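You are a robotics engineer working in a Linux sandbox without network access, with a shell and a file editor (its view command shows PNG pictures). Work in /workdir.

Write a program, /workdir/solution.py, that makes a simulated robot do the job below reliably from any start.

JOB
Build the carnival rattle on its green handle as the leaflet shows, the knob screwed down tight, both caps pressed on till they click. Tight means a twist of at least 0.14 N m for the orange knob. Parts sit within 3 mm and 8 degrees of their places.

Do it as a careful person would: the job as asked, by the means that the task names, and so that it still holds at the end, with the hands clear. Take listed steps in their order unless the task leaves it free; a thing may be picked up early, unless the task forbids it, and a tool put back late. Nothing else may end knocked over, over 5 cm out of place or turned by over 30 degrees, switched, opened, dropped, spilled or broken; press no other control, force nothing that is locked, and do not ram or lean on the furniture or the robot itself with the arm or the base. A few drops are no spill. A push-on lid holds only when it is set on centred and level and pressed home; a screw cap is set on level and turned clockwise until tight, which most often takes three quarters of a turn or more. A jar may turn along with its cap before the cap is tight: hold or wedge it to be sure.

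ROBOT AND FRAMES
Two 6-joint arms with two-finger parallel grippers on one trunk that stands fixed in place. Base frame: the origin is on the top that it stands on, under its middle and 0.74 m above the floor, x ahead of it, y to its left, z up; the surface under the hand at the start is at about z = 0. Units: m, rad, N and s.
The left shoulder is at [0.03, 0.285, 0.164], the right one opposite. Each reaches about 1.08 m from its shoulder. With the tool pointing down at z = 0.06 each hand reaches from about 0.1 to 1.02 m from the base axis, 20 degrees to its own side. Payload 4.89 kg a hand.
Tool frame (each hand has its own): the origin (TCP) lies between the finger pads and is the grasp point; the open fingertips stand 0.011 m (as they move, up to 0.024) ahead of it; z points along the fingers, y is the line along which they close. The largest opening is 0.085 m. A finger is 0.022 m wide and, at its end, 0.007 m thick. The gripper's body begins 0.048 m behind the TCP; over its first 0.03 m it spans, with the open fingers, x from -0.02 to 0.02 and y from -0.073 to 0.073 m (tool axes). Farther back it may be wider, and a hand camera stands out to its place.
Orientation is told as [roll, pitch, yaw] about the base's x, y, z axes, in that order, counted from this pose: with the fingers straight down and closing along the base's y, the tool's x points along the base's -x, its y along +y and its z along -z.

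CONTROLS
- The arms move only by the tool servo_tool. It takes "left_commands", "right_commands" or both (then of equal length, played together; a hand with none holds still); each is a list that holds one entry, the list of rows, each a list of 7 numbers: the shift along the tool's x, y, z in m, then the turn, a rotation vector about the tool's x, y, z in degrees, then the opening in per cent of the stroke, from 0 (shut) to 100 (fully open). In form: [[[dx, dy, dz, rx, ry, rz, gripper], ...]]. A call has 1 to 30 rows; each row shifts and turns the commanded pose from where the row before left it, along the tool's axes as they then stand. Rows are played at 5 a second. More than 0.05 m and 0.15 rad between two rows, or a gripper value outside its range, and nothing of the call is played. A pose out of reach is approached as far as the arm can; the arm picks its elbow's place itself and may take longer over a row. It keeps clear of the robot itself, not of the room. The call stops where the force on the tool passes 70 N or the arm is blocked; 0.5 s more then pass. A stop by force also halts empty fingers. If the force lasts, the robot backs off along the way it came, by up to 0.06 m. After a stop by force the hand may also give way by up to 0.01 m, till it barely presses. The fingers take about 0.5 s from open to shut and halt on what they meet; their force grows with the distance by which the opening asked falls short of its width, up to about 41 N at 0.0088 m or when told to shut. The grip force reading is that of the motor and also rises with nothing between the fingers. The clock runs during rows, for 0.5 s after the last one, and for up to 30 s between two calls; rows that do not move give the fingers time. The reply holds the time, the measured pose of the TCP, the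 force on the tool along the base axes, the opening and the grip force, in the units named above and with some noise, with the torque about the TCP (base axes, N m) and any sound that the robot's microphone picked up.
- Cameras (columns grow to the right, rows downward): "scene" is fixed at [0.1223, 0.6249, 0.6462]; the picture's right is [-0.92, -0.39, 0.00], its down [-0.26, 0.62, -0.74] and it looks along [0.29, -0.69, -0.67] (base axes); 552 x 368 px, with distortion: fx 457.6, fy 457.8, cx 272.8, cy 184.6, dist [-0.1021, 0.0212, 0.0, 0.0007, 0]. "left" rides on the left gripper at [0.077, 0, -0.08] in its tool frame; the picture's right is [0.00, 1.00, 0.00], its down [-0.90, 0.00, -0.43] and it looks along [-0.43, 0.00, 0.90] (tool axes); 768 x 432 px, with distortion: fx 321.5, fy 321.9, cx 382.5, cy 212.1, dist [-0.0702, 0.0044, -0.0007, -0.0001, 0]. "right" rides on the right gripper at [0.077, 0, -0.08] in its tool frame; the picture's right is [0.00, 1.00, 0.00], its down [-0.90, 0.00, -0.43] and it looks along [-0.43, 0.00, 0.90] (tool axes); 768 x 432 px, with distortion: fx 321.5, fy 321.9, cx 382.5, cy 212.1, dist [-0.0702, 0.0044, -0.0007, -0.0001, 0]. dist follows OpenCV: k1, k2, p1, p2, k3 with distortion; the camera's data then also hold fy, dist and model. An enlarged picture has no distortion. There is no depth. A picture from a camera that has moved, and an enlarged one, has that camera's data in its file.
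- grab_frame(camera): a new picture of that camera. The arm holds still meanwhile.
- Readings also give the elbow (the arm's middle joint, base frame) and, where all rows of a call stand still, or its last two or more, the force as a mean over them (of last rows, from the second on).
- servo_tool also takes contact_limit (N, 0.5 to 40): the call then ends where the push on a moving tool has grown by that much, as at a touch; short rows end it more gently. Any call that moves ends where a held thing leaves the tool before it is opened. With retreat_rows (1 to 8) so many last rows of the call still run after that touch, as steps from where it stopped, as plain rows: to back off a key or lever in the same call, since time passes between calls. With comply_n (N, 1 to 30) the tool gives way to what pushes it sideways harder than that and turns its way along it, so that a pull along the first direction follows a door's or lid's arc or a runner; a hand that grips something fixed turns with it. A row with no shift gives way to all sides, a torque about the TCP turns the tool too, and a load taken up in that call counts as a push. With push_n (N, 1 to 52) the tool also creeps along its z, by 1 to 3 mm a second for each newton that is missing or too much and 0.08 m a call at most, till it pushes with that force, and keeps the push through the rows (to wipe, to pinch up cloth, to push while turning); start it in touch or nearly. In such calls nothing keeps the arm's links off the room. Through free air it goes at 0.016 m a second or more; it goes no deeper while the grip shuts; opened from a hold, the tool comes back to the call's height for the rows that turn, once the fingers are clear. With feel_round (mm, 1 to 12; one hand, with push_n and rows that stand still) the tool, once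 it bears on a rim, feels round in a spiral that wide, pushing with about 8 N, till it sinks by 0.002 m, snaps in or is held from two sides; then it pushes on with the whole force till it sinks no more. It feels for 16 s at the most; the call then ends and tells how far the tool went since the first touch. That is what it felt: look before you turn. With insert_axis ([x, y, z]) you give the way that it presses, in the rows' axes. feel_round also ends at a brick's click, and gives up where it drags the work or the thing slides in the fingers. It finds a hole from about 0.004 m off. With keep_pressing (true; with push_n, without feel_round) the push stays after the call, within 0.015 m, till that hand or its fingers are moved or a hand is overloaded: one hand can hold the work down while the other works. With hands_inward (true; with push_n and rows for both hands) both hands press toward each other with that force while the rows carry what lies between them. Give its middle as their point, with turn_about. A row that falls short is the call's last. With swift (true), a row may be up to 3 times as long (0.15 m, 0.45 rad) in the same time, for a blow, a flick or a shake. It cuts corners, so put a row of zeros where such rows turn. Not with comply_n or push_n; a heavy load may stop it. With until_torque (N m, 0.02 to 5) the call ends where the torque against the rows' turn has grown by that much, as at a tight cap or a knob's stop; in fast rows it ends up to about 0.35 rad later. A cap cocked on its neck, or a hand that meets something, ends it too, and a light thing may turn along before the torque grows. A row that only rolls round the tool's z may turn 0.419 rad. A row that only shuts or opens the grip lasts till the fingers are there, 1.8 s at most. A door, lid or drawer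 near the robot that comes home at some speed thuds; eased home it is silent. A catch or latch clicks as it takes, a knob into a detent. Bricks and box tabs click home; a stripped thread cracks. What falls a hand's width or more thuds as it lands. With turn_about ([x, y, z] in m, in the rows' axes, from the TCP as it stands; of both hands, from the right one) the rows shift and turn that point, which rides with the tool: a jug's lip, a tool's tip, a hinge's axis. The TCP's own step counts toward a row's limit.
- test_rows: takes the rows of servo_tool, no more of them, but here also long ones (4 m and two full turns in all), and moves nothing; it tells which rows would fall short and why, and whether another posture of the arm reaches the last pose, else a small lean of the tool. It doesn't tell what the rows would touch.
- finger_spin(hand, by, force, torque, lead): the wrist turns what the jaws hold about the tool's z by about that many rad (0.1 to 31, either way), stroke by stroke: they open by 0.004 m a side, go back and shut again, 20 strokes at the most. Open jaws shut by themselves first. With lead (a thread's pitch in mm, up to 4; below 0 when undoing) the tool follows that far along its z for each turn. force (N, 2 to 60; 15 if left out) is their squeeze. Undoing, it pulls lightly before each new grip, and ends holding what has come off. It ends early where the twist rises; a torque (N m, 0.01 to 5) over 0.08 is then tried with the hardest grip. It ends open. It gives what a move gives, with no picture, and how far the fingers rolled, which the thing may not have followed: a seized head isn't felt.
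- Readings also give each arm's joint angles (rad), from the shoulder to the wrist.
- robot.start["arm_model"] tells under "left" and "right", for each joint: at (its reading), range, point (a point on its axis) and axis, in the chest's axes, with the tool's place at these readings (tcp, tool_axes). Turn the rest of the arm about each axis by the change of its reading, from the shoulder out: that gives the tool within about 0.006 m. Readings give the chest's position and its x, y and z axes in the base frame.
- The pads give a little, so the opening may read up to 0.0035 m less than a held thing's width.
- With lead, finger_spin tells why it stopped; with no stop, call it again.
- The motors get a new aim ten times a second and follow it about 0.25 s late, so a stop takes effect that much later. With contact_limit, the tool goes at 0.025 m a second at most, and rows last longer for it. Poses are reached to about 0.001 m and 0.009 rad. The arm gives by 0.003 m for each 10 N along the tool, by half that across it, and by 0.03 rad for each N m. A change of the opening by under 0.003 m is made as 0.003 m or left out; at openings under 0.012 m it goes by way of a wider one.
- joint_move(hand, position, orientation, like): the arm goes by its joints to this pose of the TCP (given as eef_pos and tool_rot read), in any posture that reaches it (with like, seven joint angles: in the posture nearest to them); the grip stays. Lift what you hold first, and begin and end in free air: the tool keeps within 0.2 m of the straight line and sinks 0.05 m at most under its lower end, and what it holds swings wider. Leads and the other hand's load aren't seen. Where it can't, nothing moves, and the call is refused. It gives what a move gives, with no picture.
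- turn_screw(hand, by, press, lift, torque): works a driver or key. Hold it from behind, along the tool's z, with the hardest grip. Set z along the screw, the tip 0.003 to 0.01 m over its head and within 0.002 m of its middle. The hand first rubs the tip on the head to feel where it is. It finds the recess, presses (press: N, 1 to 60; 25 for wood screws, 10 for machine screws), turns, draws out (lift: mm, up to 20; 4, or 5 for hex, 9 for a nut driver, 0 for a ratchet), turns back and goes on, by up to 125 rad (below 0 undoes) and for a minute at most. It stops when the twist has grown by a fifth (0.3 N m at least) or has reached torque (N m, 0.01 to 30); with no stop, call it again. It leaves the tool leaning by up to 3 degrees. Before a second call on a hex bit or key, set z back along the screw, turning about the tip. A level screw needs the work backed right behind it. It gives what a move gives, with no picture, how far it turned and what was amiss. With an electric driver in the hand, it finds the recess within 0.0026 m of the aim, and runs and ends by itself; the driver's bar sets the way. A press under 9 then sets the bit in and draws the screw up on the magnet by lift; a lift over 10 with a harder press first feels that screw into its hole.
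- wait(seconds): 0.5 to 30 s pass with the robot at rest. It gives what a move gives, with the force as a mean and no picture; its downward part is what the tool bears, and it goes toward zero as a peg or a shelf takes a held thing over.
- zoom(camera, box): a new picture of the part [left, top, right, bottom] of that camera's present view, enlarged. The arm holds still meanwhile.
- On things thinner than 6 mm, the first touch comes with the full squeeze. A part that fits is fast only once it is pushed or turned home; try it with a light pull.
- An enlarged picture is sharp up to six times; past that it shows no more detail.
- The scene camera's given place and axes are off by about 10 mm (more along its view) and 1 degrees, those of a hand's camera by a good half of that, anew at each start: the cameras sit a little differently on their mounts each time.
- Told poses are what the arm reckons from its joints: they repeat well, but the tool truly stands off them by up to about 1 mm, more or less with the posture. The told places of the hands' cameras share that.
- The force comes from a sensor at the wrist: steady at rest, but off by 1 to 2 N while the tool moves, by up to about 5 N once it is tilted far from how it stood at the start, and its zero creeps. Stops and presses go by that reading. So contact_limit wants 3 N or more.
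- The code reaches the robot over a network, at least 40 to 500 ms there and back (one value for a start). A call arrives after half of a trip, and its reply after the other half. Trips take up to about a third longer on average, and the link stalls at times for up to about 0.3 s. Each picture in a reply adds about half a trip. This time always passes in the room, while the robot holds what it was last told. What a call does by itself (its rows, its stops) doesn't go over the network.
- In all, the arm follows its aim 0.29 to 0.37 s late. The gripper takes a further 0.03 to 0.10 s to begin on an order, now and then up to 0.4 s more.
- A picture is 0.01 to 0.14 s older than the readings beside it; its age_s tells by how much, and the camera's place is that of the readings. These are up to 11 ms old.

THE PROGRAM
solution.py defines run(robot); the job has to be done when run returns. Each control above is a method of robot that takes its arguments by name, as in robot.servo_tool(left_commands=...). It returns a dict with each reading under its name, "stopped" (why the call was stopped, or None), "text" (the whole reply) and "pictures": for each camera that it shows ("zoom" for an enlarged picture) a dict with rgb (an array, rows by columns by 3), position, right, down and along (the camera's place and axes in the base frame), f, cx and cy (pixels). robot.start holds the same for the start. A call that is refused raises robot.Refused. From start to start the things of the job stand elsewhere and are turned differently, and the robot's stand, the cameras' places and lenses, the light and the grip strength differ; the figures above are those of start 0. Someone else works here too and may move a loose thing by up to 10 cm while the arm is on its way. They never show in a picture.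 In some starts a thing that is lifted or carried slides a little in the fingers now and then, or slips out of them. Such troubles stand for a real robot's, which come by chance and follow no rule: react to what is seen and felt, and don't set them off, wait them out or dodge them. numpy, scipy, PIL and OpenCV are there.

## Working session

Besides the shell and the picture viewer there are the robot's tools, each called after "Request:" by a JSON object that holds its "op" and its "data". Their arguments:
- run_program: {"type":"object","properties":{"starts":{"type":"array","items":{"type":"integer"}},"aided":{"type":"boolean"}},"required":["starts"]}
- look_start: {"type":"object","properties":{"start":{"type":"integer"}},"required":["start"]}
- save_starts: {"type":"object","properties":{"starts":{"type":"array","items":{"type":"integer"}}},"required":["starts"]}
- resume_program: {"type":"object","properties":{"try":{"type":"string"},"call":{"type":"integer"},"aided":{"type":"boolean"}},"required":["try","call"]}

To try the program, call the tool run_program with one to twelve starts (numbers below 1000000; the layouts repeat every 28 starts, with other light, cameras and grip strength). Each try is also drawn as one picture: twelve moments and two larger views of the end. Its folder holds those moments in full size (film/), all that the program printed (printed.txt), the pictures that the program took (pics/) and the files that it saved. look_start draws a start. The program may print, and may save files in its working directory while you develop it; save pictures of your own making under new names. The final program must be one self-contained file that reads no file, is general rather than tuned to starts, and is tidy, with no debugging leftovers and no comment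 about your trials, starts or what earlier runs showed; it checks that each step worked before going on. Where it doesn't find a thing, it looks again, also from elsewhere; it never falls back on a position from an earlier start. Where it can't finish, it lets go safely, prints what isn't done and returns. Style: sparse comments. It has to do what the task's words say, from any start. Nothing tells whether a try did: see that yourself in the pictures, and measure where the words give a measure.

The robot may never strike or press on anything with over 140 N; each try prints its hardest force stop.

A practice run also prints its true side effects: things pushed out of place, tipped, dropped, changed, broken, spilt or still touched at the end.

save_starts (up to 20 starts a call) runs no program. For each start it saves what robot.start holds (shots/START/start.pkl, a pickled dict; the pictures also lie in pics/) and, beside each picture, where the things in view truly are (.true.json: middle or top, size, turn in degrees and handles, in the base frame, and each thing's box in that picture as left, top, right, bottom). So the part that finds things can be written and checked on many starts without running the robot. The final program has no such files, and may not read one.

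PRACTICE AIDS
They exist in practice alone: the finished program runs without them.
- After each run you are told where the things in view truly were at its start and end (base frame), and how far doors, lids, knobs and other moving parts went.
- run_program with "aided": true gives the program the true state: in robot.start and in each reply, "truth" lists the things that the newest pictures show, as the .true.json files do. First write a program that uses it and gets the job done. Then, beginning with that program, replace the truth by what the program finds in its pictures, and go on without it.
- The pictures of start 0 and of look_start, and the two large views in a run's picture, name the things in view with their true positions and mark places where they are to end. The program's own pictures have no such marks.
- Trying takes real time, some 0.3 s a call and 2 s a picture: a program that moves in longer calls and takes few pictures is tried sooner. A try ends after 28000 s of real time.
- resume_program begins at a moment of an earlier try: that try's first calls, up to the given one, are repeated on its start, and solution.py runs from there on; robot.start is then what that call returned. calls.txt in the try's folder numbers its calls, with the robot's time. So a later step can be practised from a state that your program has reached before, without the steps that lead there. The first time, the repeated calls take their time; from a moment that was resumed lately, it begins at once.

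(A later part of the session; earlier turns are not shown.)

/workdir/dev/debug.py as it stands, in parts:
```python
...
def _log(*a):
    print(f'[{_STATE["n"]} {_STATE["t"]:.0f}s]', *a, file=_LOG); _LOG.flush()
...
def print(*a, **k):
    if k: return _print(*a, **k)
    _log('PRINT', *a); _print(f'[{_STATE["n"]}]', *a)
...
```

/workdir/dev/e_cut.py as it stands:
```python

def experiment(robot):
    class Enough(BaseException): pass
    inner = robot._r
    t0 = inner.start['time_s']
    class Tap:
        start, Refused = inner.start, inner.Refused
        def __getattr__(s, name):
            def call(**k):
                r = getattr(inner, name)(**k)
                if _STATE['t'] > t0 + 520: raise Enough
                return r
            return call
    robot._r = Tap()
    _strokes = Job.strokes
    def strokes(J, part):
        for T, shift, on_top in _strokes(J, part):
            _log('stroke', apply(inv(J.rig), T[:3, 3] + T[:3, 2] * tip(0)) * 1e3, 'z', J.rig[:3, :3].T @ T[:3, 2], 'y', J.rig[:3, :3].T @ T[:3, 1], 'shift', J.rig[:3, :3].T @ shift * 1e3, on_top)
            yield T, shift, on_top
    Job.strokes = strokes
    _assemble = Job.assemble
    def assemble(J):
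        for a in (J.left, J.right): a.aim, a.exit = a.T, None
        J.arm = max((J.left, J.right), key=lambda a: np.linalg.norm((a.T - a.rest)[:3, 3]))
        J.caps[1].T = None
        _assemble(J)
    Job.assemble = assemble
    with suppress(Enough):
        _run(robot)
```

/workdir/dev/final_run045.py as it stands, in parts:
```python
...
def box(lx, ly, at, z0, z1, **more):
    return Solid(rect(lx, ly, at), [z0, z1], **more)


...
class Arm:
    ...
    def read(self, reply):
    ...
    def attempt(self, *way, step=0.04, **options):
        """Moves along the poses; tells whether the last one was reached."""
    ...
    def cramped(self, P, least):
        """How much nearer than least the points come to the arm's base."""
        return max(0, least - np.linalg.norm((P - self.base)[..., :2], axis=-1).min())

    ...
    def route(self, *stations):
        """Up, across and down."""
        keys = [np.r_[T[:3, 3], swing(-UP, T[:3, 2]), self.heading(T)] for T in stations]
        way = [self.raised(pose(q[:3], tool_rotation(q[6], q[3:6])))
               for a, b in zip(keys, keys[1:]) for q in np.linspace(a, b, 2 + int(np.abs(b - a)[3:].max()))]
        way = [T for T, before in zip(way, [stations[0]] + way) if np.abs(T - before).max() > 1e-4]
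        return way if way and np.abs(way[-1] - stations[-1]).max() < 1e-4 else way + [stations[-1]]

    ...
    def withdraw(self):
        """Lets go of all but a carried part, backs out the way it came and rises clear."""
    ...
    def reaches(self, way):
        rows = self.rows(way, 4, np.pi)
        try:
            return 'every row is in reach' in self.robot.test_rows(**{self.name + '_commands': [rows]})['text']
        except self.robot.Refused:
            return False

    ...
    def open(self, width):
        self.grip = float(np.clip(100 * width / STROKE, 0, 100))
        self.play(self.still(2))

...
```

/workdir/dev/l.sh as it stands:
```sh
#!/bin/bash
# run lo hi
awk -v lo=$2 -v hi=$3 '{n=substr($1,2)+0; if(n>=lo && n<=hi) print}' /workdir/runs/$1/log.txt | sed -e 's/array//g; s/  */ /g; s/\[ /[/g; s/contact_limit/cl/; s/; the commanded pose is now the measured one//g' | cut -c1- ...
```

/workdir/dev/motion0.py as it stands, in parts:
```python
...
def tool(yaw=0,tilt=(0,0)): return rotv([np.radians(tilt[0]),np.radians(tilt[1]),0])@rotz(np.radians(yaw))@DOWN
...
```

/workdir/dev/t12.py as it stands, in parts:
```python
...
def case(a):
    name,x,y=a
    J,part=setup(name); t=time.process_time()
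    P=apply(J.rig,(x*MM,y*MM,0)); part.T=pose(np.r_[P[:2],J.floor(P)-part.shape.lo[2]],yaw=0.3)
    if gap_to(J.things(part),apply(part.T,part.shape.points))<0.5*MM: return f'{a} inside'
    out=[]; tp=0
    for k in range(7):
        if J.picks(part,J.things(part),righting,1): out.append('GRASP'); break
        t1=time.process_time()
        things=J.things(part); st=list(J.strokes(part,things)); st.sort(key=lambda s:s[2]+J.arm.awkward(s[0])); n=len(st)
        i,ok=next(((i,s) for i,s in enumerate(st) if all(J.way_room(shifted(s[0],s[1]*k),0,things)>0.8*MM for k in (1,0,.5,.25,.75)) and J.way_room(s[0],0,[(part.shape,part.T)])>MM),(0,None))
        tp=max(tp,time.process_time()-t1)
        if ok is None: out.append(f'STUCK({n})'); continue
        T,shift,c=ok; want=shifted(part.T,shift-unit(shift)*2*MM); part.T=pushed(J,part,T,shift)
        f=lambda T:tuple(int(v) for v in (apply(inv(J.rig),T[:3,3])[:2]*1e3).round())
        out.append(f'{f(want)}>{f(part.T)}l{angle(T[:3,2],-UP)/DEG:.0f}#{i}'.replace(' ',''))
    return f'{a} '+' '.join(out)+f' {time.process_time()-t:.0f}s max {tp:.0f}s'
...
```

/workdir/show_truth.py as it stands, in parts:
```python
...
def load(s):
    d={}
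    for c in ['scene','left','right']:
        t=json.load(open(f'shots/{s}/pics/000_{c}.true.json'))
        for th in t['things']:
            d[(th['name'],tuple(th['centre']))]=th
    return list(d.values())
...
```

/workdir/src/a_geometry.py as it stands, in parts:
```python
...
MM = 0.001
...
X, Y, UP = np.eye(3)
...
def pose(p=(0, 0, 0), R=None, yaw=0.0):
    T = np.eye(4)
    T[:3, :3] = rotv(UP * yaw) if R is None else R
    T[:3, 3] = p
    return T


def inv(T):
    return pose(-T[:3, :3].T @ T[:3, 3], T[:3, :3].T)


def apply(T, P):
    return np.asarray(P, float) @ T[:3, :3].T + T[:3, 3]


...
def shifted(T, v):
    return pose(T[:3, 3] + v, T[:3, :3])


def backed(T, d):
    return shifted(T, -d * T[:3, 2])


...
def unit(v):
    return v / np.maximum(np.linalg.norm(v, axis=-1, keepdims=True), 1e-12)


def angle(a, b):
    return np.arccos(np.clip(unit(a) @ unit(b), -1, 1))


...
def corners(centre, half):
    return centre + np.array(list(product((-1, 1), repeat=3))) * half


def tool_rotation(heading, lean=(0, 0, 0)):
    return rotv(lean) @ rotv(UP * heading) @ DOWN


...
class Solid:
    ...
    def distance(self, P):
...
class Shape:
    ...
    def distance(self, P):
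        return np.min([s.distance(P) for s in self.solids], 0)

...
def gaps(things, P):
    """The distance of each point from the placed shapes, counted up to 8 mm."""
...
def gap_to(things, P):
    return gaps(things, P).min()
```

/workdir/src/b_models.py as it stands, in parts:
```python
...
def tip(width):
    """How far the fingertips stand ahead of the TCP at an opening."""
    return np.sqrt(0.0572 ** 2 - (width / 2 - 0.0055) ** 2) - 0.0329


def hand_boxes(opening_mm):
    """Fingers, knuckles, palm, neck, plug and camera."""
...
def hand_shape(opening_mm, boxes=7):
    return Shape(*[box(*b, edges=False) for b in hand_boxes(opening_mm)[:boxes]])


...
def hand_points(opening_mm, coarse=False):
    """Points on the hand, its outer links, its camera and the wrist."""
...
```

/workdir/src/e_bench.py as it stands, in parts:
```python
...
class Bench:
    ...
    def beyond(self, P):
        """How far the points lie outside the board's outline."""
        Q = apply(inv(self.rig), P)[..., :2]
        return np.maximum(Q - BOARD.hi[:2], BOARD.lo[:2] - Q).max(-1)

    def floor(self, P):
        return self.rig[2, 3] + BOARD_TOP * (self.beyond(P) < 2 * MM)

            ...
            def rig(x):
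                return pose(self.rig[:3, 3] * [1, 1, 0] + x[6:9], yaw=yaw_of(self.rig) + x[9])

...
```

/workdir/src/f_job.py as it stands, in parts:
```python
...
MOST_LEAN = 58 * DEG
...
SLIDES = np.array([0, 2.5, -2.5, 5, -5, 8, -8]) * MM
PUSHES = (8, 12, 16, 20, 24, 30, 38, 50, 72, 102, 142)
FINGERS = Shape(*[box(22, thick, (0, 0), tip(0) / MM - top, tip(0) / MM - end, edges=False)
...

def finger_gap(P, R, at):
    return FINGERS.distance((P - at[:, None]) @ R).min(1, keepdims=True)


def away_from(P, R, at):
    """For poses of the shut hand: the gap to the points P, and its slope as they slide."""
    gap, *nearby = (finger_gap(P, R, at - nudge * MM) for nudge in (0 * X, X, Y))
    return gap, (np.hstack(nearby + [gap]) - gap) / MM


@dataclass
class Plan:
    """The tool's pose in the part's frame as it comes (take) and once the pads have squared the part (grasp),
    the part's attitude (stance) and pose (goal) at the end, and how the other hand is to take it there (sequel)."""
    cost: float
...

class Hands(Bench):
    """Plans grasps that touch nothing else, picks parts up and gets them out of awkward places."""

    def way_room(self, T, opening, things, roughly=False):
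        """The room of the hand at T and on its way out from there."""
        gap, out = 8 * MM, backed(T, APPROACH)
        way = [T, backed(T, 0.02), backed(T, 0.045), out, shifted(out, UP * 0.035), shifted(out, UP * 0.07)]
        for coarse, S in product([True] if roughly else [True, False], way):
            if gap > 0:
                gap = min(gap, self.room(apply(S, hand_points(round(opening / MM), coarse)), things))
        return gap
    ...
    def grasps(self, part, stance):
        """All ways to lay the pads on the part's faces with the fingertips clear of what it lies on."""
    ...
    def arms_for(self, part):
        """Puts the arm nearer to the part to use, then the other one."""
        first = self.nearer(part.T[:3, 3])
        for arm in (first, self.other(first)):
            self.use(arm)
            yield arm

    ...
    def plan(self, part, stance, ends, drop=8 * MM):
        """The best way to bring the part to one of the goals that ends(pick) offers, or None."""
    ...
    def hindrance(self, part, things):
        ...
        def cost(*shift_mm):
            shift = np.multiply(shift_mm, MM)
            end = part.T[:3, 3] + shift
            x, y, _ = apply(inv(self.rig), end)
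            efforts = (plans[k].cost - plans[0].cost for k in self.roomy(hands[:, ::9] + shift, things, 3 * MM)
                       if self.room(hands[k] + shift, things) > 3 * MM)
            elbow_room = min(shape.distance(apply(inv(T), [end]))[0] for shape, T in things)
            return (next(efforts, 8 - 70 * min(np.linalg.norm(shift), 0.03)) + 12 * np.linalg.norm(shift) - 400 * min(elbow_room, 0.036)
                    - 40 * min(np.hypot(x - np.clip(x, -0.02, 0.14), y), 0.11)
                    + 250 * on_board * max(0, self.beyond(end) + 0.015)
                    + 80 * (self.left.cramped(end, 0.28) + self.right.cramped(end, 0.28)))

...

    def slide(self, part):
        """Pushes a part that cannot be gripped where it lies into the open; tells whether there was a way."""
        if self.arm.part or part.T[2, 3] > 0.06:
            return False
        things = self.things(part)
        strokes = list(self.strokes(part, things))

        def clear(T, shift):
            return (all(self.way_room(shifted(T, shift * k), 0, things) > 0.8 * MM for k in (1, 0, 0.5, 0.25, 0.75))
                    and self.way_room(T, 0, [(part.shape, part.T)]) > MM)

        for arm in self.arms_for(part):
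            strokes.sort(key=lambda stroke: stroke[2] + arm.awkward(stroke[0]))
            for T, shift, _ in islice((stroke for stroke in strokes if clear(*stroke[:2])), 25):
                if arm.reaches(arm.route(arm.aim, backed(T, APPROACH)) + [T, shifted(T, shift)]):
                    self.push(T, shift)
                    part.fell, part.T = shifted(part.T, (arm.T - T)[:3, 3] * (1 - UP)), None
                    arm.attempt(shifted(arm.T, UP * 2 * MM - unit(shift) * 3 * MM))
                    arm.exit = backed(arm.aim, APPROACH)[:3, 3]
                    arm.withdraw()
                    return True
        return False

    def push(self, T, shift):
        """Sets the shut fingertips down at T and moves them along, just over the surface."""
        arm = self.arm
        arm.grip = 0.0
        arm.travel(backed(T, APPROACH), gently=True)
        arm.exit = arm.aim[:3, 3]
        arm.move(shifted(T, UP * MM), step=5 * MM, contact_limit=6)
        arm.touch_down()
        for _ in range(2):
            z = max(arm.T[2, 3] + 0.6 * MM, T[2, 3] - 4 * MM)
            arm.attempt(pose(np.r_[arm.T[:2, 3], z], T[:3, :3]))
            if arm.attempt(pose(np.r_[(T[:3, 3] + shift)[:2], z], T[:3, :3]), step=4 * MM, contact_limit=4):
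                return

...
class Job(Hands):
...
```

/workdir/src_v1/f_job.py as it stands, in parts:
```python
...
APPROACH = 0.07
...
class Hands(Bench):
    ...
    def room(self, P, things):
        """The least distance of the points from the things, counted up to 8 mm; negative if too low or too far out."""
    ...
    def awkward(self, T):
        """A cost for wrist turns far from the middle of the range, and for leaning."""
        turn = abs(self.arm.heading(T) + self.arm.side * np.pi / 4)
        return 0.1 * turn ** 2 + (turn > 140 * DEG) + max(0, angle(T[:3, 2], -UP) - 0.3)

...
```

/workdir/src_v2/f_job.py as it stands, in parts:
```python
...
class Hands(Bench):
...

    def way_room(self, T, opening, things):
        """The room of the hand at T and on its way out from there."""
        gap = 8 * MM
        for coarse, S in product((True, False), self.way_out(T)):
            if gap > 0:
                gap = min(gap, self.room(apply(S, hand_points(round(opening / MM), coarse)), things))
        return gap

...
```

```bash
cd /workdir && python3 - <<'EOF'
import pickle,numpy as np
np.set_printoptions(suppress=True,precision=4)
s=pickle.load(open('shots/0/start.pkl','rb'))
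m=s['arm_model']['right']
print(m.keys())
for p,a in zip(m['point'],m['axis']): print(np.array(p)-m['tcp'],np.array(a))
EOF
sed -i 's/next(efforts, 8 - 70 \* min/next(efforts, 10 - 160 * min/' src/f_job.py
export OMP_NUM_THREADS=1 OPENBLAS_NUM_THREADS=1; time timeout 570 python3 dev/t12.py "[('cap',83,10),('cap',83,0),('cap',88,5),('cap',40,12),('cap',50,5),('cap',94,-20)]"
```

```text
dict_keys(['at', 'range', 'point', 'axis', 'slides', 'tcp', 'tool_axes'])
[-0.4529 -0.1925 -0.2059] [0. 0. 1.]
[-0.4703 -0.0556 -0.2059] [-0.1261  0.992   0.    ]
[-0.4703 -0.0556 -0.2059] [0. 0. 0.]
[-0.4711 -0.1878  0.2188] [-0.1261  0.992   0.    ]
[-0.0829 -0.1384  0.2422] [ 0.1261 -0.992   0.    ]
[-0.0989 -0.0124  0.2422] [-0.992  -0.1261  0.0012]
[0.0002 0.0001 0.1421] [-0.0011 -0.0009 -1.    ]
('cap', 83, 10) (75,-10)>(83,-6)l44#15 (75,6)>(77,6)l53#2 (71,-6)>(71,-7)l45#15 (66,21)>(69,20)l48#0 GRASP 75s max 12s
('cap', 83, 0) (80,9)>(82,9)l57#0 (79,-5)>(82,-3)l43#15 (80,15)>(83,12)l51#13 (83,6)>(83,6)l43#18 (82,16)>(84,13)l55#2 (79,4)>(82,4)l40#39 (83,18)>(84,14)l56#12 106s max 9s
('cap', 88, 5) (89,-1)>(89,-1)l43#26 (89,9)>(91,8)l52#0 (93,3)>(93,2)l44#5 (93,8)>(93,8)l54#4 (95,2)>(95,4)l39#1 (93,10)>(95,10)l57#5 (96,4)>(96,4)l40#0 90s max 7s
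('cap', 40, 12) (46,-1)>(42,1)l41#40 (54,9)>(47,8)l53#101 (53,-9)>(48,-5)l34#47 (60,8)>(54,9)l53#19 (70,0)>(72,2)l42#26 (69,20)>(70,20)l57#6 GRASP 112s max 12s
('cap', 50, 5) (64,-6)>(54,-3)l42#72 (54,11)>(54,9)l54#24 (64,-2)>(65,-1)l37#40 (64,27)>(66,25)l55#1 GRASP 81s max 12s
('cap', 94, -20) (71,7)>(84,7)l53#1 (86,-3)>(86,-1)l41#7 (87,5)>(87,5)l48#16 (88,-5)>(89,-2)l43#8 (84,7)>(86,6)l53#11 (87,12)>(88,12)l55#8 (74,-5)>(85,0)l38#2 100s max 10s
real	5m28.119s
user	9m6.385s
sys	0m21.087s
```

```bash
cd /workdir && sed -n '/def offers/,/def hindrance/p' src/f_job.py && diff src_v8/a_geometry.py src/a_geometry.py; diff src_v8/b_models.py src/b_models.py; cat dev/build.py; sed -n '80,140p' dev/debug.py
```

```text
    def offers(self, part, pick):
        """Poses in which to hold the part out so that the other hand gets a grasp fit, or nearer to fit, for building."""
        side, meeting_point = self.arm.side, np.array([self.rig[0, 3] + 0.09, 0, 0.27])
        giver = [(hand_shape(round(pick.width / MM) + 8, 8), pick.grasp)]
        for grip, A in product(part.grips, part.alike):
            sequel = square_on(grip, 9 * MM, A)
            a, b = pick.grasp[:3, 2], sequel.take[:3, 2]
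            half = angle(a, b) / 2
            fit = upright(part, sequel.take)[0] is not None
            if not 35 * DEG < half < 57 * DEG or not (fit or b[2] < a[2] - 0.4):
                continue
            if gap_to(giver, apply(sequel.take, hand_points(round(sequel.opening / MM)))) > 7 * MM:
                axes = [(0, s * np.sin(half), -np.cos(half)) for s in (-side, side)] + [-X]
                R = Rotation.align_vectors(axes, [a, b, pick.grasp[:3, 0]], [1, 1, 0.1])[0].as_matrix()
                goal = pose(meeting_point, R)
                cost = pick.cost + sequel.cost + 3 * (not fit) + self.other(self.arm).awkward(goal @ sequel.take)
                yield replace(pick, cost=cost + part.misses * self.chance.random(), goal=goal, sequel=sequel)

    def hand_over(self, part):
        """Passes a long part that lies the wrong way from one hand to the other; tells whether there was a way."""
        plan = part.long and self.bring(part, any_way, lambda pick: self.offers(part, pick))
        if not plan:
            return False
        giver, taker = self.arm, self.other(self.arm)
        giver.travel(plan.goal @ plan.grasp)
        self.measure_hold()
        self.arm, part.T = taker, giver.T @ giver.held
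        try:
            self.grasp(part, plan.sequel, look=False)
        except Trouble:
            taker.withdraw()
            part.T, part.misses = None, part.misses + 1
            self.use(giver)
            raise
        self.carry(part, plan.sequel)
        giver.part, giver.exit, taker.exit = None, backed(giver.aim, APPROACH)[:3, 3], None
        giver.withdraw()
        giver.travel(giver.rest)
        return True

    def hindrance(self, part, things):
5c5
< from itertools import combinations, cycle, islice, product
---
> from itertools import combinations, islice, product
218,220c218,220
< def gap_to(things, P):
<     """The least distance of the points from the placed shapes, counted up to 8 mm."""
<     gap = 8 * MM
---
> def gaps(things, P):
>     """The distance of each point from the placed shapes, counted up to 8 mm."""
>     gap = np.full(len(P), 8 * MM)
223,225c223,225
<         L = L[np.all((L > shape.lo - 8 * MM) & (L < shape.hi + 8 * MM), 1)]
<         if len(L):
<             gap = min(gap, shape.distance(L).min())
---
>         near = np.flatnonzero(np.all((L > shape.lo - 8 * MM) & (L < shape.hi + 8 * MM), 1))
>         if len(near):
>             gap[near] = np.minimum(gap[near], shape.distance(L[near]))
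226a227,230
> 
> 
> def gap_to(things, P):
>     return gaps(things, P).min()
129c129
<                for thick, top, end in ((7.6, 7, 0), (15, 43, 7)) for s in (1, -1)]
---
>                for thick, top, end in ((7.6, 7, 0), (14, 43, 7)) for s in (1, -1)]
142c142
<     """Points on the hand, its camera and the wrist."""
---
>     """Points on the hand, its outer links, its camera and the wrist."""
149a150,151
>     link = np.linspace((7, opening_mm / 2 + 34, tip(opening_mm * MM) / MM - 50), (7, 66, -65), 4 if coarse else 14)
>     points += [link * (x, y, 1) for x, y in product((1, -1), repeat=2)]
import sys,glob,pickle,base64,argparse
a=argparse.ArgumentParser();a.add_argument('--final',action='store_true');a.add_argument('--resume',nargs=2);a.add_argument('--exp');a=a.parse_args()
s=''.join(open(f).read() for f in sorted(glob.glob('/workdir/src/*.py')))
if not a.final:
    s+=open('/workdir/dev/debug.py').read()
    if a.resume:
        S=pickle.load(open(f'/workdir/runs/{a.resume[0]}/debug.pkl','rb'))['snaps'][int(a.resume[1])];S['n']=int(a.resume[1])
        s+=f'import base64\nRESUME = pickle.loads(base64.b64decode({base64.b64encode(pickle.dumps(S))!r}))\n'
    if a.exp: s+=open(a.exp).read()
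open('/workdir/solution.py','w').write(s);compile(s,'solution.py','exec');print(len(s.split('\n')),'lines')
            if name in ('study', 'glance'): _log(name, a[0].name, (apply(inv(self.rig), a[0].T[:3, 3]) * 1e3, np.degrees(logr(inv(self.rig) @ a[0].T)).round(1), round(a[0].tilt(a[0].T) / DEG)) if r else None)
            if name == 'measure_hold': _log('held', self.arm.held[:3, 3] * 1e3, 'axis', np.degrees(self.arm.held[:2, 2]))
            if name == 'calibrate': _log('gains', self.arm.gains, 'mount', self.arm.mount[:3, 3] * 1e3, 'rig', self.rig[:3, 3] * 1e3, yaw_of(self.rig) / DEG)
            return r
        except Trouble as e:
            if not hasattr(e, 'seen'): e.seen = 1; _log('TROUBLE', e)
            raise
        finally: _STACK.pop()
    setattr(cls, name, g)
for _n in ('find_rig calibrate scan glance study plan grasp measure_hold release set_aside sight_guide set_on confirm fit clear_site '
           'tighten press_home hand_over slide finish follow_rig').split():
    if hasattr(Job, _n): _trace(Job, _n)
_init = Job.__init__
def _spy_init(self, robot):
    _STATE['job'] = self
    S = globals().get('RESUME')
    if S:
        robot.start = dict(robot.start, pictures={n: dict(a['lens'], rgb=np.zeros(a['lens']['shape'])) for n, a in zip(('left', 'right'), S['arms'])}, arm_model={n: dict(point=[[0.06, y, 0]]) for n, y in (('left', 0.42), ('right', -0.42))})
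    _init(self, robot)
    if S:
        _STATE['n'] = S['n']; self.build = self.assemble
        self.rig, self.spindle.T, self.post.T, self.arm = S['rig'], S['spindle'], S['post'], S['arm'] and getattr(self, S['arm'])
        for p, d in zip(self.parts, S['parts']): p.__dict__.update(d)
        for a, d in zip((self.left, self.right), S['arms']):
            a.__dict__.update({k: v for k, v in d.items() if k != 'lens'}); a.part = None if d['part'] is None else self.parts[d['part']]
Job.__init__ = _spy_init
_run = run
def run(robot):
    t = time.process_time()
    try:
        globals().get('experiment', _run)(_Spy(robot))
    except Exception:
        print(traceback.format_exc()[-900:])
    _flush(); _SNAPS[_STATE['n']] = _snapshot(_STATE['job'])
    pickle.dump(dict(views=_VIEWS, snaps=_SNAPS), open('debug.pkl', 'wb'))
    print('end', round(_STATE['t']), 's, cpu', round(time.process_time() - t))
```

```bash
cd /workdir && python3 - <<'EOF'
s=open('src/f_job.py').read()
i=s.index('PUSHES = '); j=s.index('\n\n\n@dataclass')
s=s[:i]+'PUSHES_MM = (8, 12, 16, 20, 24, 30, 38, 50, 72, 102, 142)'+s[j:]
s=s.replace('''

class Hands(Bench):''','''

def finger_gap(P, R, at):
    """The gap between the points and the shut fingers, for each of many poses of the tool."""
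    return hand_shape(0, 4).distance((P - at[:, None]) @ R).min(1, keepdims=True)


def contact(P, R, at):
    """That gap, and how fast it grows as the points slide along each axis."""
    gap, *nearby = (finger_gap(P, R, at - nudge * MM) for nudge in (0 * X, X, Y))
    return gap, (np.hstack(nearby + [gap]) - gap) / MM


class Hands(Bench):''')
a=s.index('    def hindrance(self'); b=s.index('    def slide(self')
new='''    def hindrance(self, part, things):
        """A function that tells how badly the part would lie after a shift (mm): little where it is easy to grip."""
        plans = sorted(self.grasps(part, any_way), key=lambda plan: plan.cost)
        plans = plans[::len(plans) // 250 + 1]
        hand = hand_points(round(max((plan.width for plan in plans), default=0) / MM) + 10, True)
        hands = np.reshape([apply(part.T @ plan.take, hand) + UP * 2 * MM for plan in plans], (-1, len(hand), 3))
        on_board = self.beyond(part.T[:3, 3]) < 0

        @lru_cache(None)
        def cost(*shift_mm):
            shift = np.multiply(shift_mm, MM)
            end, length = part.T[:3, 3] + shift, np.linalg.norm(shift)
            x, y, _ = apply(inv(self.rig), end)
            hopeful = np.flatnonzero(self.room(hands[:, ::9] + shift, things) > 3 * MM)
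            efforts = (plans[k].cost - plans[0].cost for k in hopeful if self.room(hands[k] + shift, things) > 3 * MM)
            elbow_room = min(shape.distance(apply(inv(T), [end]))[0] for shape, T in things)
            return (next(efforts, 10 - 160 * min(length, 0.03)) + 12 * length - 400 * min(elbow_room, 0.036)
                    - 40 * min(np.hypot(x - np.clip(x, -0.02, 0.14), y), 0.11)
                    + 250 * on_board * max(0, self.beyond(end) + 0.015)
                    + 80 * (self.left.cramped(end, 0.28) + self.right.cramped(end, 0.28)))

        return cost

    def fitting(self, R, at, things, most):
        """Which of these poses of the shut hand have room, up to most of them."""
        k = np.arange(len(R))
        for stride, limit in ((29, 10 * most), (7, 2 * most), (1, most)):
            hands = hand_points(0, True)[::stride] @ R[k].transpose(0, 2, 1) + at[k, None]
            k = k[self.room(hands, things) > MM][:limit]
        return k

    def beside(self, part, P, things, n=30000):
        """Random poses of the shut hand that have room, with the fingertips low and next to the part's points P."""
        middle = part.T[:3, 3]
        axis, aside = unit(self.chance.normal(size=(2, n, 3)) * (1 - UP))
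        lean, turn, far = self.chance.random((3, n, 1))
        heading = np.arctan2(axis[:, 1:2], axis[:, :1]) + turn // 0.25 * np.pi / 2
        R = tool_rotation(heading, axis * MOST_LEAN * lean ** 0.3)
        tips = corners(UP * tip(0), (0.011, 0.0076, 0)) @ R.transpose(0, 2, 1)
        at = middle - tips.mean(1) + aside * (part.radius + 0.018) * np.sqrt(far)
        at[:, 2] = self.floor(middle) + 2 * MM - tips[..., 2].min(1)
        near = np.flatnonzero(np.abs(finger_gap(P, R, at) - 3 * MM) < 1.5 * MM)
        k = near[self.fitting(R[near], at[near], things, 100)]
        return R[k], at[k]

    def strokes(self, part, things):
        """Plays random pushes through. Yields the tool's first pose, its shift, the part's shift and a cost."""
        P, hindrance = apply(part.T, part.shape.points), self.hindrance(part, things)
        P = P[::len(P) // 60 + 1]
        margin = min(4 * MM, gap_to(things, P) - 1.5 * MM)
        R, at = (np.concatenate(found * 8) for found in zip(*[self.beside(part, P, things) for _ in range(10)]))
        way = unit(contact(P, R, at)[1] + self.chance.normal(0, 0.5, at.shape) * (1 - UP))
        lever = np.abs(np.cross(way, at + R[..., 2] * tip(0) - part.T[:3, 3])[:, 2])
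        moved, live = 0 * at, np.arange(len(at))
        for length in range(2, max(PUSHES_MM) + 1, 2):
            shift = way * length * MM
            gap, slope = contact(P, R[live], (at + shift - moved)[live])
            heading = unit(unit(slope) + way[live])
            moved[live] += heading * np.clip(-gap / (heading * slope).sum(1, keepdims=True).clip(0.1), 0, 2.5 * MM)
            points = P + moved[live, None]
            stuck = (gaps(things, points) < margin) | (self.floor(points) > points[..., 2] + 4 * MM)
            live = live[~stuck.any(1) & (gap[:, 0] < 5 * MM)]
            if length in PUSHES_MM:
                live = live[self.fitting(R[live], (at + shift)[live], things, 3000)]
                for k in live[np.linalg.norm(moved[live], axis=1) > max(3, length / 2 - 3) * MM]:
                    askew = 3 * angle(moved[k], way[k]) + 100 * max(0, lever[k] - 0.012)
                    yield pose(at[k], R[k]), shift[k], moved[k], hindrance(*3 * np.round(moved[k] / (3 * MM))) + askew

'''
s=s[:a]+new+s[b:]
a=s.index('    def slide(self'); b=s.index('    def push(self')
new='''    def slide(self, part):
        """Pushes a part that cannot be gripped where it lies toward the open; tells whether there was a way."""
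        if self.arm.part or part.T[2, 3] > 0.06:
            return False
        things = self.things(part)
        strokes = list(self.strokes(part, things))

        def clear(T, shift, *_):
            return (all(self.way_room(shifted(T, shift * k), 0, things) > 0.8 * MM for k in (1, 0, 0.5, 0.25, 0.75))
                    and self.way_room(T, 0, [(part.shape, part.T)]) > MM)

        for arm in self.arms_for(part):
            strokes.sort(key=lambda stroke: stroke[3] + arm.awkward(stroke[0]))
            for T, shift, moved, _ in islice((stroke for stroke in strokes if clear(*stroke)), 25):
                if arm.reaches(arm.route(arm.aim, backed(T, APPROACH)) + [T, shifted(T, shift)]):
                    self.push(T, shift)
                    share = (arm.T - T)[:3, 3] @ shift / (shift @ shift)
                    part.fell, part.T = shifted(part.T, moved * share), None
                    arm.attempt(shifted(arm.T, UP * 2 * MM - unit(shift) * 3 * MM))
                    arm.exit = backed(arm.aim, APPROACH)[:3, 3]
                    arm.withdraw()
                    return True
        return False

'''
s=s[:a]+new+s[b:]
open('src/f_job.py','w').write(s)
g=open('src/a_geometry.py').read()
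g=g.replace('''    gap = np.full(len(P), 8 * MM)
    for shape, T in things:
        L = apply(inv(T), P)
        near = np.flatnonzero(np.all((L > shape.lo - 8 * MM) & (L < shape.hi + 8 * MM), 1))
        if len(near):
''','''    gap = np.full(P.shape[:-1], 8 * MM)
    for shape, T in things:
        L = apply(inv(T), P)
        near = np.all((L > shape.lo - 8 * MM) & (L < shape.hi + 8 * MM), -1)
        if near.any():
''')
open('src/a_geometry.py','w').write(g)
t=open('dev/t12.py').read()
t=t.replace("s[2]+J.arm","s[3]+J.arm").replace("T,shift,c=ok; want=shifted(part.T,shift-unit(shift)*2*MM)","T,shift,mv,c=ok; want=shifted(part.T,mv)")
open('dev/t12.py','w').write(t)
e=open('dev/e_cut.py').read()
a=e.index('    _strokes = '); b=e.index('    _assemble = ')
e=e[:a]+'''    _push = Job.push
    def push(J, T, shift):
        _log('stroke', apply(inv(J.rig), T[:3, 3] + T[:3, 2] * tip(0)) * 1e3, 'z', J.rig[:3, :3].T @ T[:3, 2], 'y', J.rig[:3, :3].T @ T[:3, 1], 'shift', J.rig[:3, :3].T @ shift * 1e3)
        _push(J, T, shift)
    Job.push = push
'''+e[b:]
e=e.replace('t0 + 520','t0 + 1300')
open('dev/e_cut.py','w').write(e)
EOF
grep -n "roughly" src/*.py; grep -n "gap_to(" src/*.py | wc -l
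export OMP_NUM_THREADS=1 OPENBLAS_NUM_THREADS=1; time timeout 570 python3 dev/t12.py "[('cap',83,10),('cog',64,0),('block',64,5),('knob',0,-39)]"
```

```text
src/f_job.py:75:    def way_room(self, T, opening, things, roughly=False):
src/f_job.py:79:        for coarse, S in product([True] if roughly else [True, False], way):
6
('cap', 83, 10) (85,-4)>(85,-1)l43#6 (86,14)>(87,11)l53#11 (85,-5)>(88,-1)l45#7 (87,15)>(87,8)l53#5 (86,-6)>(88,-3)l44#1 (87,17)>(90,9)l56#1 (90,-8)>(91,0)l44#6 111s max 10s
('cog', 64, 0) (70,67)>(66,21)l52#29 GRASP 22s max 17s
('block', 64, 5) (68,28)>(64,26)l56#206 GRASP 22s max 19s
('knob', 0, -39) GRASP 1s max 0s
real	1m52.449s
user	2m29.413s
sys	0m7.940s
```

```bash
cd /workdir && python3 - <<'EOF'
s=open('src/f_job.py').read()
s=s.replace("def way_room(self, T, opening, things, roughly=False)","def way_room(self, T, opening, things)").replace("product([True] if roughly else [True, False], way)","product((True, False), way)")
s=s.replace("P = P[::len(P) // 60 + 1]","P = P[::len(P) // 150 + 1]")
s=s.replace("return hand_shape(0, 4).distance((P - at","return SHUT_FINGERS.distance((P - at")
open('src/f_job.py','w').write(s)
m=open('src/b_models.py').read()
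m=m.replace('''@lru_cache(None)
def hand_points(''','''SHUT_FINGERS = Shape(*[box(lx, 2 * ly, (0, 0), z0, z1, edges=False) for lx, ly, _, z0, z1 in hand_boxes(0)[:4:2]])


@lru_cache(None)
def hand_points(''')
open('src/b_models.py','w').write(m)
EOF
export OMP_NUM_THREADS=1 OPENBLAS_NUM_THREADS=1; time timeout 570 python3 dev/t12.py "[('cap',83,10),('cap',45,-8)]"; python3 dev/build.py --resume 046_start1023 286 --exp dev/e_cut.py
```

```text
('cap', 83, 10) (82,2)>(81,1)l34#19 (80,12)>(80,10)l49#5 (72,-7)>(77,-1)l43#2 (67,13)>(73,11)l48#1 (70,-17)>(69,-13)l38#3 GRASP 112s max 16s
('cap', 45, -8) (50,14)>(52,13)l56#6 (62,-8)>(64,-5)l40#29 (68,28)>(67,21)l51#3 GRASP 83s max 19s
1980 lines
real	1m54.576s
user	3m3.506s
sys	0m12.510s
```

Request:
{"op": "resume_program", "data": {"try": "045_start1023", "call": 289}}

```text
start 1023: the program ran to its end; ended at 1877 s after 827 calls; force stops 0; side effects: none; picture: runs/051_start1023/film.png
truly, at the start (base frame, m): blue side plate middle [0.368, 0.122, 0.04], turned -90.0 degrees; yellow cog middle [0.235, 0.129, 0.023], turned -119.0 degrees; purple slotted block middle [0.302, 0.222, 0.023], turned -132.0 degrees; thin wooden tongue middle [0.368, -0.07, 0.026], turned -90.0 degrees; red checked side plate middle [0.368, -0.258, 0.022], turned -90.0 degrees; white washer middle [0.298, -0.205, 0.021], turned -90.0 degrees; orange knob middle [0.293, -0.07, 0.02], turned -20.0 degrees; pink cap middle [0.217, -0.254, 0.017], turned -123.0 degrees; pink cap middle [0.334, -0.128, 0.017], turned 88.0 degrees; rattle leaflet middle [0.56, -0.025, 0.133], turned -85.0 degrees
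truly, at the end (base frame, m): blue side plate middle [0.239, -0.073, 0.117], turned -90.0 degrees; yellow cog middle [0.238, -0.015, 0.114], turned 179.0 degrees; purple slotted block middle [0.239, -0.133, 0.114], turned -90.0 degrees; red checked side plate middle [0.239, -0.073, 0.129], turned -90.0 degrees; orange knob middle [0.238, -0.015, 0.147], turned 31.0 degrees; pink cap middle [0.249, -0.134, 0.139], turned -139.0 degrees; rattle work board middle [0.293, -0.07, 0.05], turned -90.0 degrees; rattle leaflet middle [0.56, -0.025, 0.133], turned -85.0 degrees
[464] Trying again: there is no way to take the second cap
[612] Trying again: there is no way to take the second cap
[710] Trying again: there is no way to take the second cap
[802] Trying again: there is no way to take the second cap
[900] Trying again: there is no way to take the second cap
[994] Trying again: there is no way to take the second cap
[1084] Trying again: there is no way to take the second cap
[1113] end 1877 s, cpu 668
```

```bash
cd /workdir && grep -E "stroke|study second|PRINT|TROUBLE" runs/051_start1023/log.txt | sed -e 's/array//g; s/  */ /g' | cut -c1-200 | head -30; grep -c test_rows runs/051_start1023/log.txt; grep test_rows runs/051_start1023/log.txt | cut -d' ' -f4- | sed 's/[0-9.]\+/N/g' | sort | uniq -c | sort -rn | head; bash dev/l.sh 051_start1023 296 330 230 | head -50
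```

```text
[294 580s] study second cap (([83.41, 10.61, 17.01]), ([-0. , 0.1, 97.5]), 0)
[299 631s] stroke [81.21 20.75 20.53] z [ 0.13 -0.67 -0.73] y [-0.98 -0.19 -0. ] shift [ 1.54 -11.9 0. ]
[317 663s] study second cap None
[321 670s] study second cap None
[325 677s] study second cap None
[331 686s] study second cap None
[335 694s] study second cap None
[339 701s] study second cap None
[345 710s] study second cap (([84.33, 2.34, 17. ]), ([-0., 0., 90.]), 0)
[369 758s] stroke [81.76 13.32 20.61] z [ 0.17 -0.67 -0.72] y [-0.97 -0.25 0. ] shift [ 0.51 -7.98 0. ]
[385 793s] study second cap None
[389 800s] study second cap None
[395 810s] study second cap None
[399 817s] study second cap None
[403 824s] study second cap None
[409 835s] study second cap (([85.07, 0.17, 17.01]), ([-0.1, 0.1, 90. ]), 0)
[464 892s] TROUBLE there is no way to take the second cap
[464 892s] PRINT Trying again: there is no way to take the second cap
[470 906s] study second cap None
[474 914s] study second cap None
[481 930s] study second cap None
[485 937s] study second cap None
[489 944s] study second cap None
[495 954s] study second cap (([84.51, 0.29, 17.01]), ([-0. , 0.1, 90. ]), 0)
[513 1003s] stroke [81.27 8.64 20.92] z [ 0.23 -0.68 -0.69] y [-0.95 -0.32 0. ] shift [ 0.02 -8. 0. ]
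[529 1036s] study second cap None
[533 1044s] study second cap None
[537 1051s] study second cap None
[543 1060s] study second cap None
[547 1067s] study second cap None
382
    110 left hand would fall short: row N, N, N, N (row N: the arm would meet the robot's body; short by N m and N rad; no clear posture reaches the last pose f
     62 right hand would fall short: row N, N, N, N, N (row N: the arm would meet the robot's body; short by N m and N rad; no clear posture reaches the last po
     45 right hand would fall short: row N, N, N, N, N (row N: the arm would meet the robot's body; short by N m and N rad; another posture of the arm reaches t
     26 left hand would fall short: row N, N, N, N, N (row N: the arm would meet the robot's body; short by N m and N rad; no clear posture reaches the last pos
     25 right hand would fall short: row N, N, N, N (row N: the arm would meet the robot's body; short by N m and N rad; another posture of the arm reaches the 
     24 right hand would fall short: row N, N, N, N (row N: the arm would meet the robot's body; short by N m and N rad; no clear posture reaches the last pose 
     23 right hand would fall short: row N, N, N, N, N (row N: the arm would meet the robot's body; short by N m and N rad; no clear posture reaches the last pos
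     15 left hand would fall short: row N, N, N, N (row N: the arm would meet the robot's body; short by N m and N rad; no clear posture reaches the last pose fr
     14 right hand would fall short: row N, N, N, N, N, N (row N: the arm would meet the robot's body; short by N m and N rad; another posture of the arm reache
      7 right hand would fall short: row N, N, N, N, N (row N: the arm would meet the robot's body; short by N m and N rad; another posture of the arm reaches th
[296 600s] servo l 2 p [420.4 680.1 379.5] r [0.1 0.1 0. ] F [-0.4 0.2 0.1] M [-0.01 -0.06 0. ] w 0.0853 
[297 608s] servo r 2 p [419.7 -680.3 380. ] r [0.2 0.2 -0.1] F [-0.2 0.5 0.1] M [-0.11 -0.02 0.01] w 0.085 
[297 608s] >> hand_over:second cap
[297 608s] >> slide:second cap
[298 631s] servo l 2 p [420.4 680. 379.6] r [0.1 0.1 0. ] F [0. 0.1 0.3] M [-0.01 0. 0. ] w 0.0853 
[299 631s] stroke [81.21 20.75 20.53] z [0.13 -0.67 -0.73] y [-0.98 -0.19 -0. ] shift [1.54 -11.9 0. ]
[300 635s] servo r 17 p [322.1 -83.9 198.5] r [-0.3 43.1 11.1] F [-1.2 -1.3 2.7] M [0.1 -0.4 -0.12] w 0.0 
[301 641s] servo r 24 {'cl': 8} p [323. -83.5 88. ] r [-0.2 43.1 11.1] F [-1.3 -1.1 2.4] M [0.1 -0.37 -0.11] w 0.0 
[302 645s] servo r 15 {'cl': 6} p [276. -92.7 38.8] r [-0.3 43.1 11.1] F [-0.4 -0.7 2.2] M [0.04 -0.25 -0.1 ] w 0.0 
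[303 646s] servo r 9 {'cl': 4} p [276.2 -92.8 36.1] r [-0.2 43.1 11.1] F [-0.7 -0.7 2.9] M [0.06 -0.3 -0.08] w 0.0 stopped in row 5 (right hand): the force on the tool changed by as much as was asked; the commanded pose now lies o
[304 648s] servo r 2 p [276.2 -92.8 36.1] r [-0.2 43.1 11.1] F [-0.9 -0.6 2.1] M [0.03 -0.3 -0.06] w 0.0 
[305 650s] servo r 5 {'cl': 4} p [263.5 -94.5 37.3] r [-0.3 43.1 11.1] F [-0.3 -0.2 2.2] M [-0.01 -0.23 -0.06] w 0.0 stopped in row 5 (right hand): the force on the tool changed by as much as was asked; the commanded pose now lies
[306 651s] servo r 2 p [263.6 -94.5 37.3] r [-0.3 43.1 11.1] F [-0.5 -0.6 1.7] M [0.03 -0.23 -0.1 ] w 0.0 
[307 652s] servo r 2 {'cl': 4} p [263.5 -94.4 38.4] r [-0.2 43.1 11.1] F [-0.4 -0.5 1.5] M [0.01 -0.2 -0.08] w 0.0 
[308 653s] servo r 2 p [266.2 -93.8 40.4] r [-0.3 43.1 11.1] F [-1.2 -1.2 1.2] M [0.07 -0.24 -0.13] w 0.0 
[309 655s] servo r 5 p [280.1 -91. 55. ] r [-0.3 43.1 11.1] F [-0.7 -0.8 1.4] M [0.04 -0.21 -0.1 ] w 0.0 
[310 656s] servo r 4 p [313.4 -84.9 90.9] r [-0.2 43.1 11.1] F [-1.3 -1. 1.4] M [0.07 -0.28 -0.14] w 0.0 
[311 658s] servo r 4 p [313.4 -85. 210.4] r [0.1 43.1 11.4] F [-1.1 -0.6 1.5] M [0.03 -0.24 -0.09] w 0.0 
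[311 658s] >> scan
[312 659s] servo r 4 p [350. -62. 313.6] r [0.2 22.2 0.1] F [0. -0.5 0.3] M [0. -0.05 -0.05] w 0.0853 
[313 659s] >>> study:second cap
[314 661s] servo r 4 p [365. -135.1 236.5] r [0. 22. -0.1] F [-0.4 -0.4 1. ] M [-0.01 -0.12 -0.05] w 0.0853 
[316 663s] servo r 5 p [245.2 -184.6 236. ] r [0. 22. -0.1] F [0.2 -0.2 0.2] M [0. 0. -0.04] w 0.0853 
[317 663s] fit 315 scan/study:second cap 0.96 80 (([119.19, 11.26, 138.86]), ([0.16, 0.39, 97.28]))
[317 663s] fit 317 scan/study:second cap 0.96 78 (([119.19, 11.26, 138.86]), ([0.16, 0.39, 97.28]))
[317 663s] study second cap None
[317 663s] >>> study:second cap
[318 668s] servo r 5 p [277.4 -34. 236.7] r [-0.1 22. -0.1] F [-0.5 -1.1 0.8] M [0.09 -0.12 -0.1 ] w 0.0853 
[320 670s] servo r 6 p [276.4 -224.6 236.1] r [0.1 22. -0.1] F [-0.2 -0.1 0.4] M [-0.03 -0.07 -0.02] w 0.0853 
[321 670s] fit 319 scan/study:second cap 0.32 155 (([87.47, 8.05, 156.89]), ([100.39, 53.12, 10.47]))
[321 670s] fit 321 scan/study:second cap 0.32 101 (([87.47, 8.05, 156.89]), ([100.39, 53.12, 10.47]))
[321 670s] study second cap None
[321 670s] >>> study:second cap
[322 675s] servo r 7 p [387.7 -47.4 236. ] r [-0.1 22. -0.1] F [-0.8 -1.2 0.7] M [0.1 -0.17 -0.09] w 0.0853 
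[324 677s] servo r 6 p [302.7 -202.7 236.5] r [0. 22. -0.1] F [0. 0. 1.4] M [-0.04 -0.09 -0.03] w 0.0853 
[325 677s] fit 323 scan/study:second cap 0.93 57 (([119.36, 11.08, 138.66]), ([0.08, 0.95, 88.98]))
[325 677s] fit 325 scan/study:second cap 0.93 79 (([119.36, 11.08, 138.66]), ([0.08, 0.95, 88.98]))
[325 677s] study second cap None
[326 682s] servo r 4 p [387.1 -222.2 290.2] r [0. 22. -0.1] F [-0.5 -0.5 0. ] M [-0.01 -0.08 -0.05] w 0.0853 
[327 682s] >>> study:second cap
[328 684s] servo r 5 p [347.1 -93.1 236.8] r [0. 21.8 0.1] F [-0.7 -1.2 1.1] M [0.11 -0.19 -0.1 ] w 0.0853 
[330 686s] servo r 6 p [298.3 -262.9 236.4] r [0.1 21.8 0.1] F [-0.2 -0.2 0.5] M [-0.03 -0.07 -0.04] w 0.0853 
```

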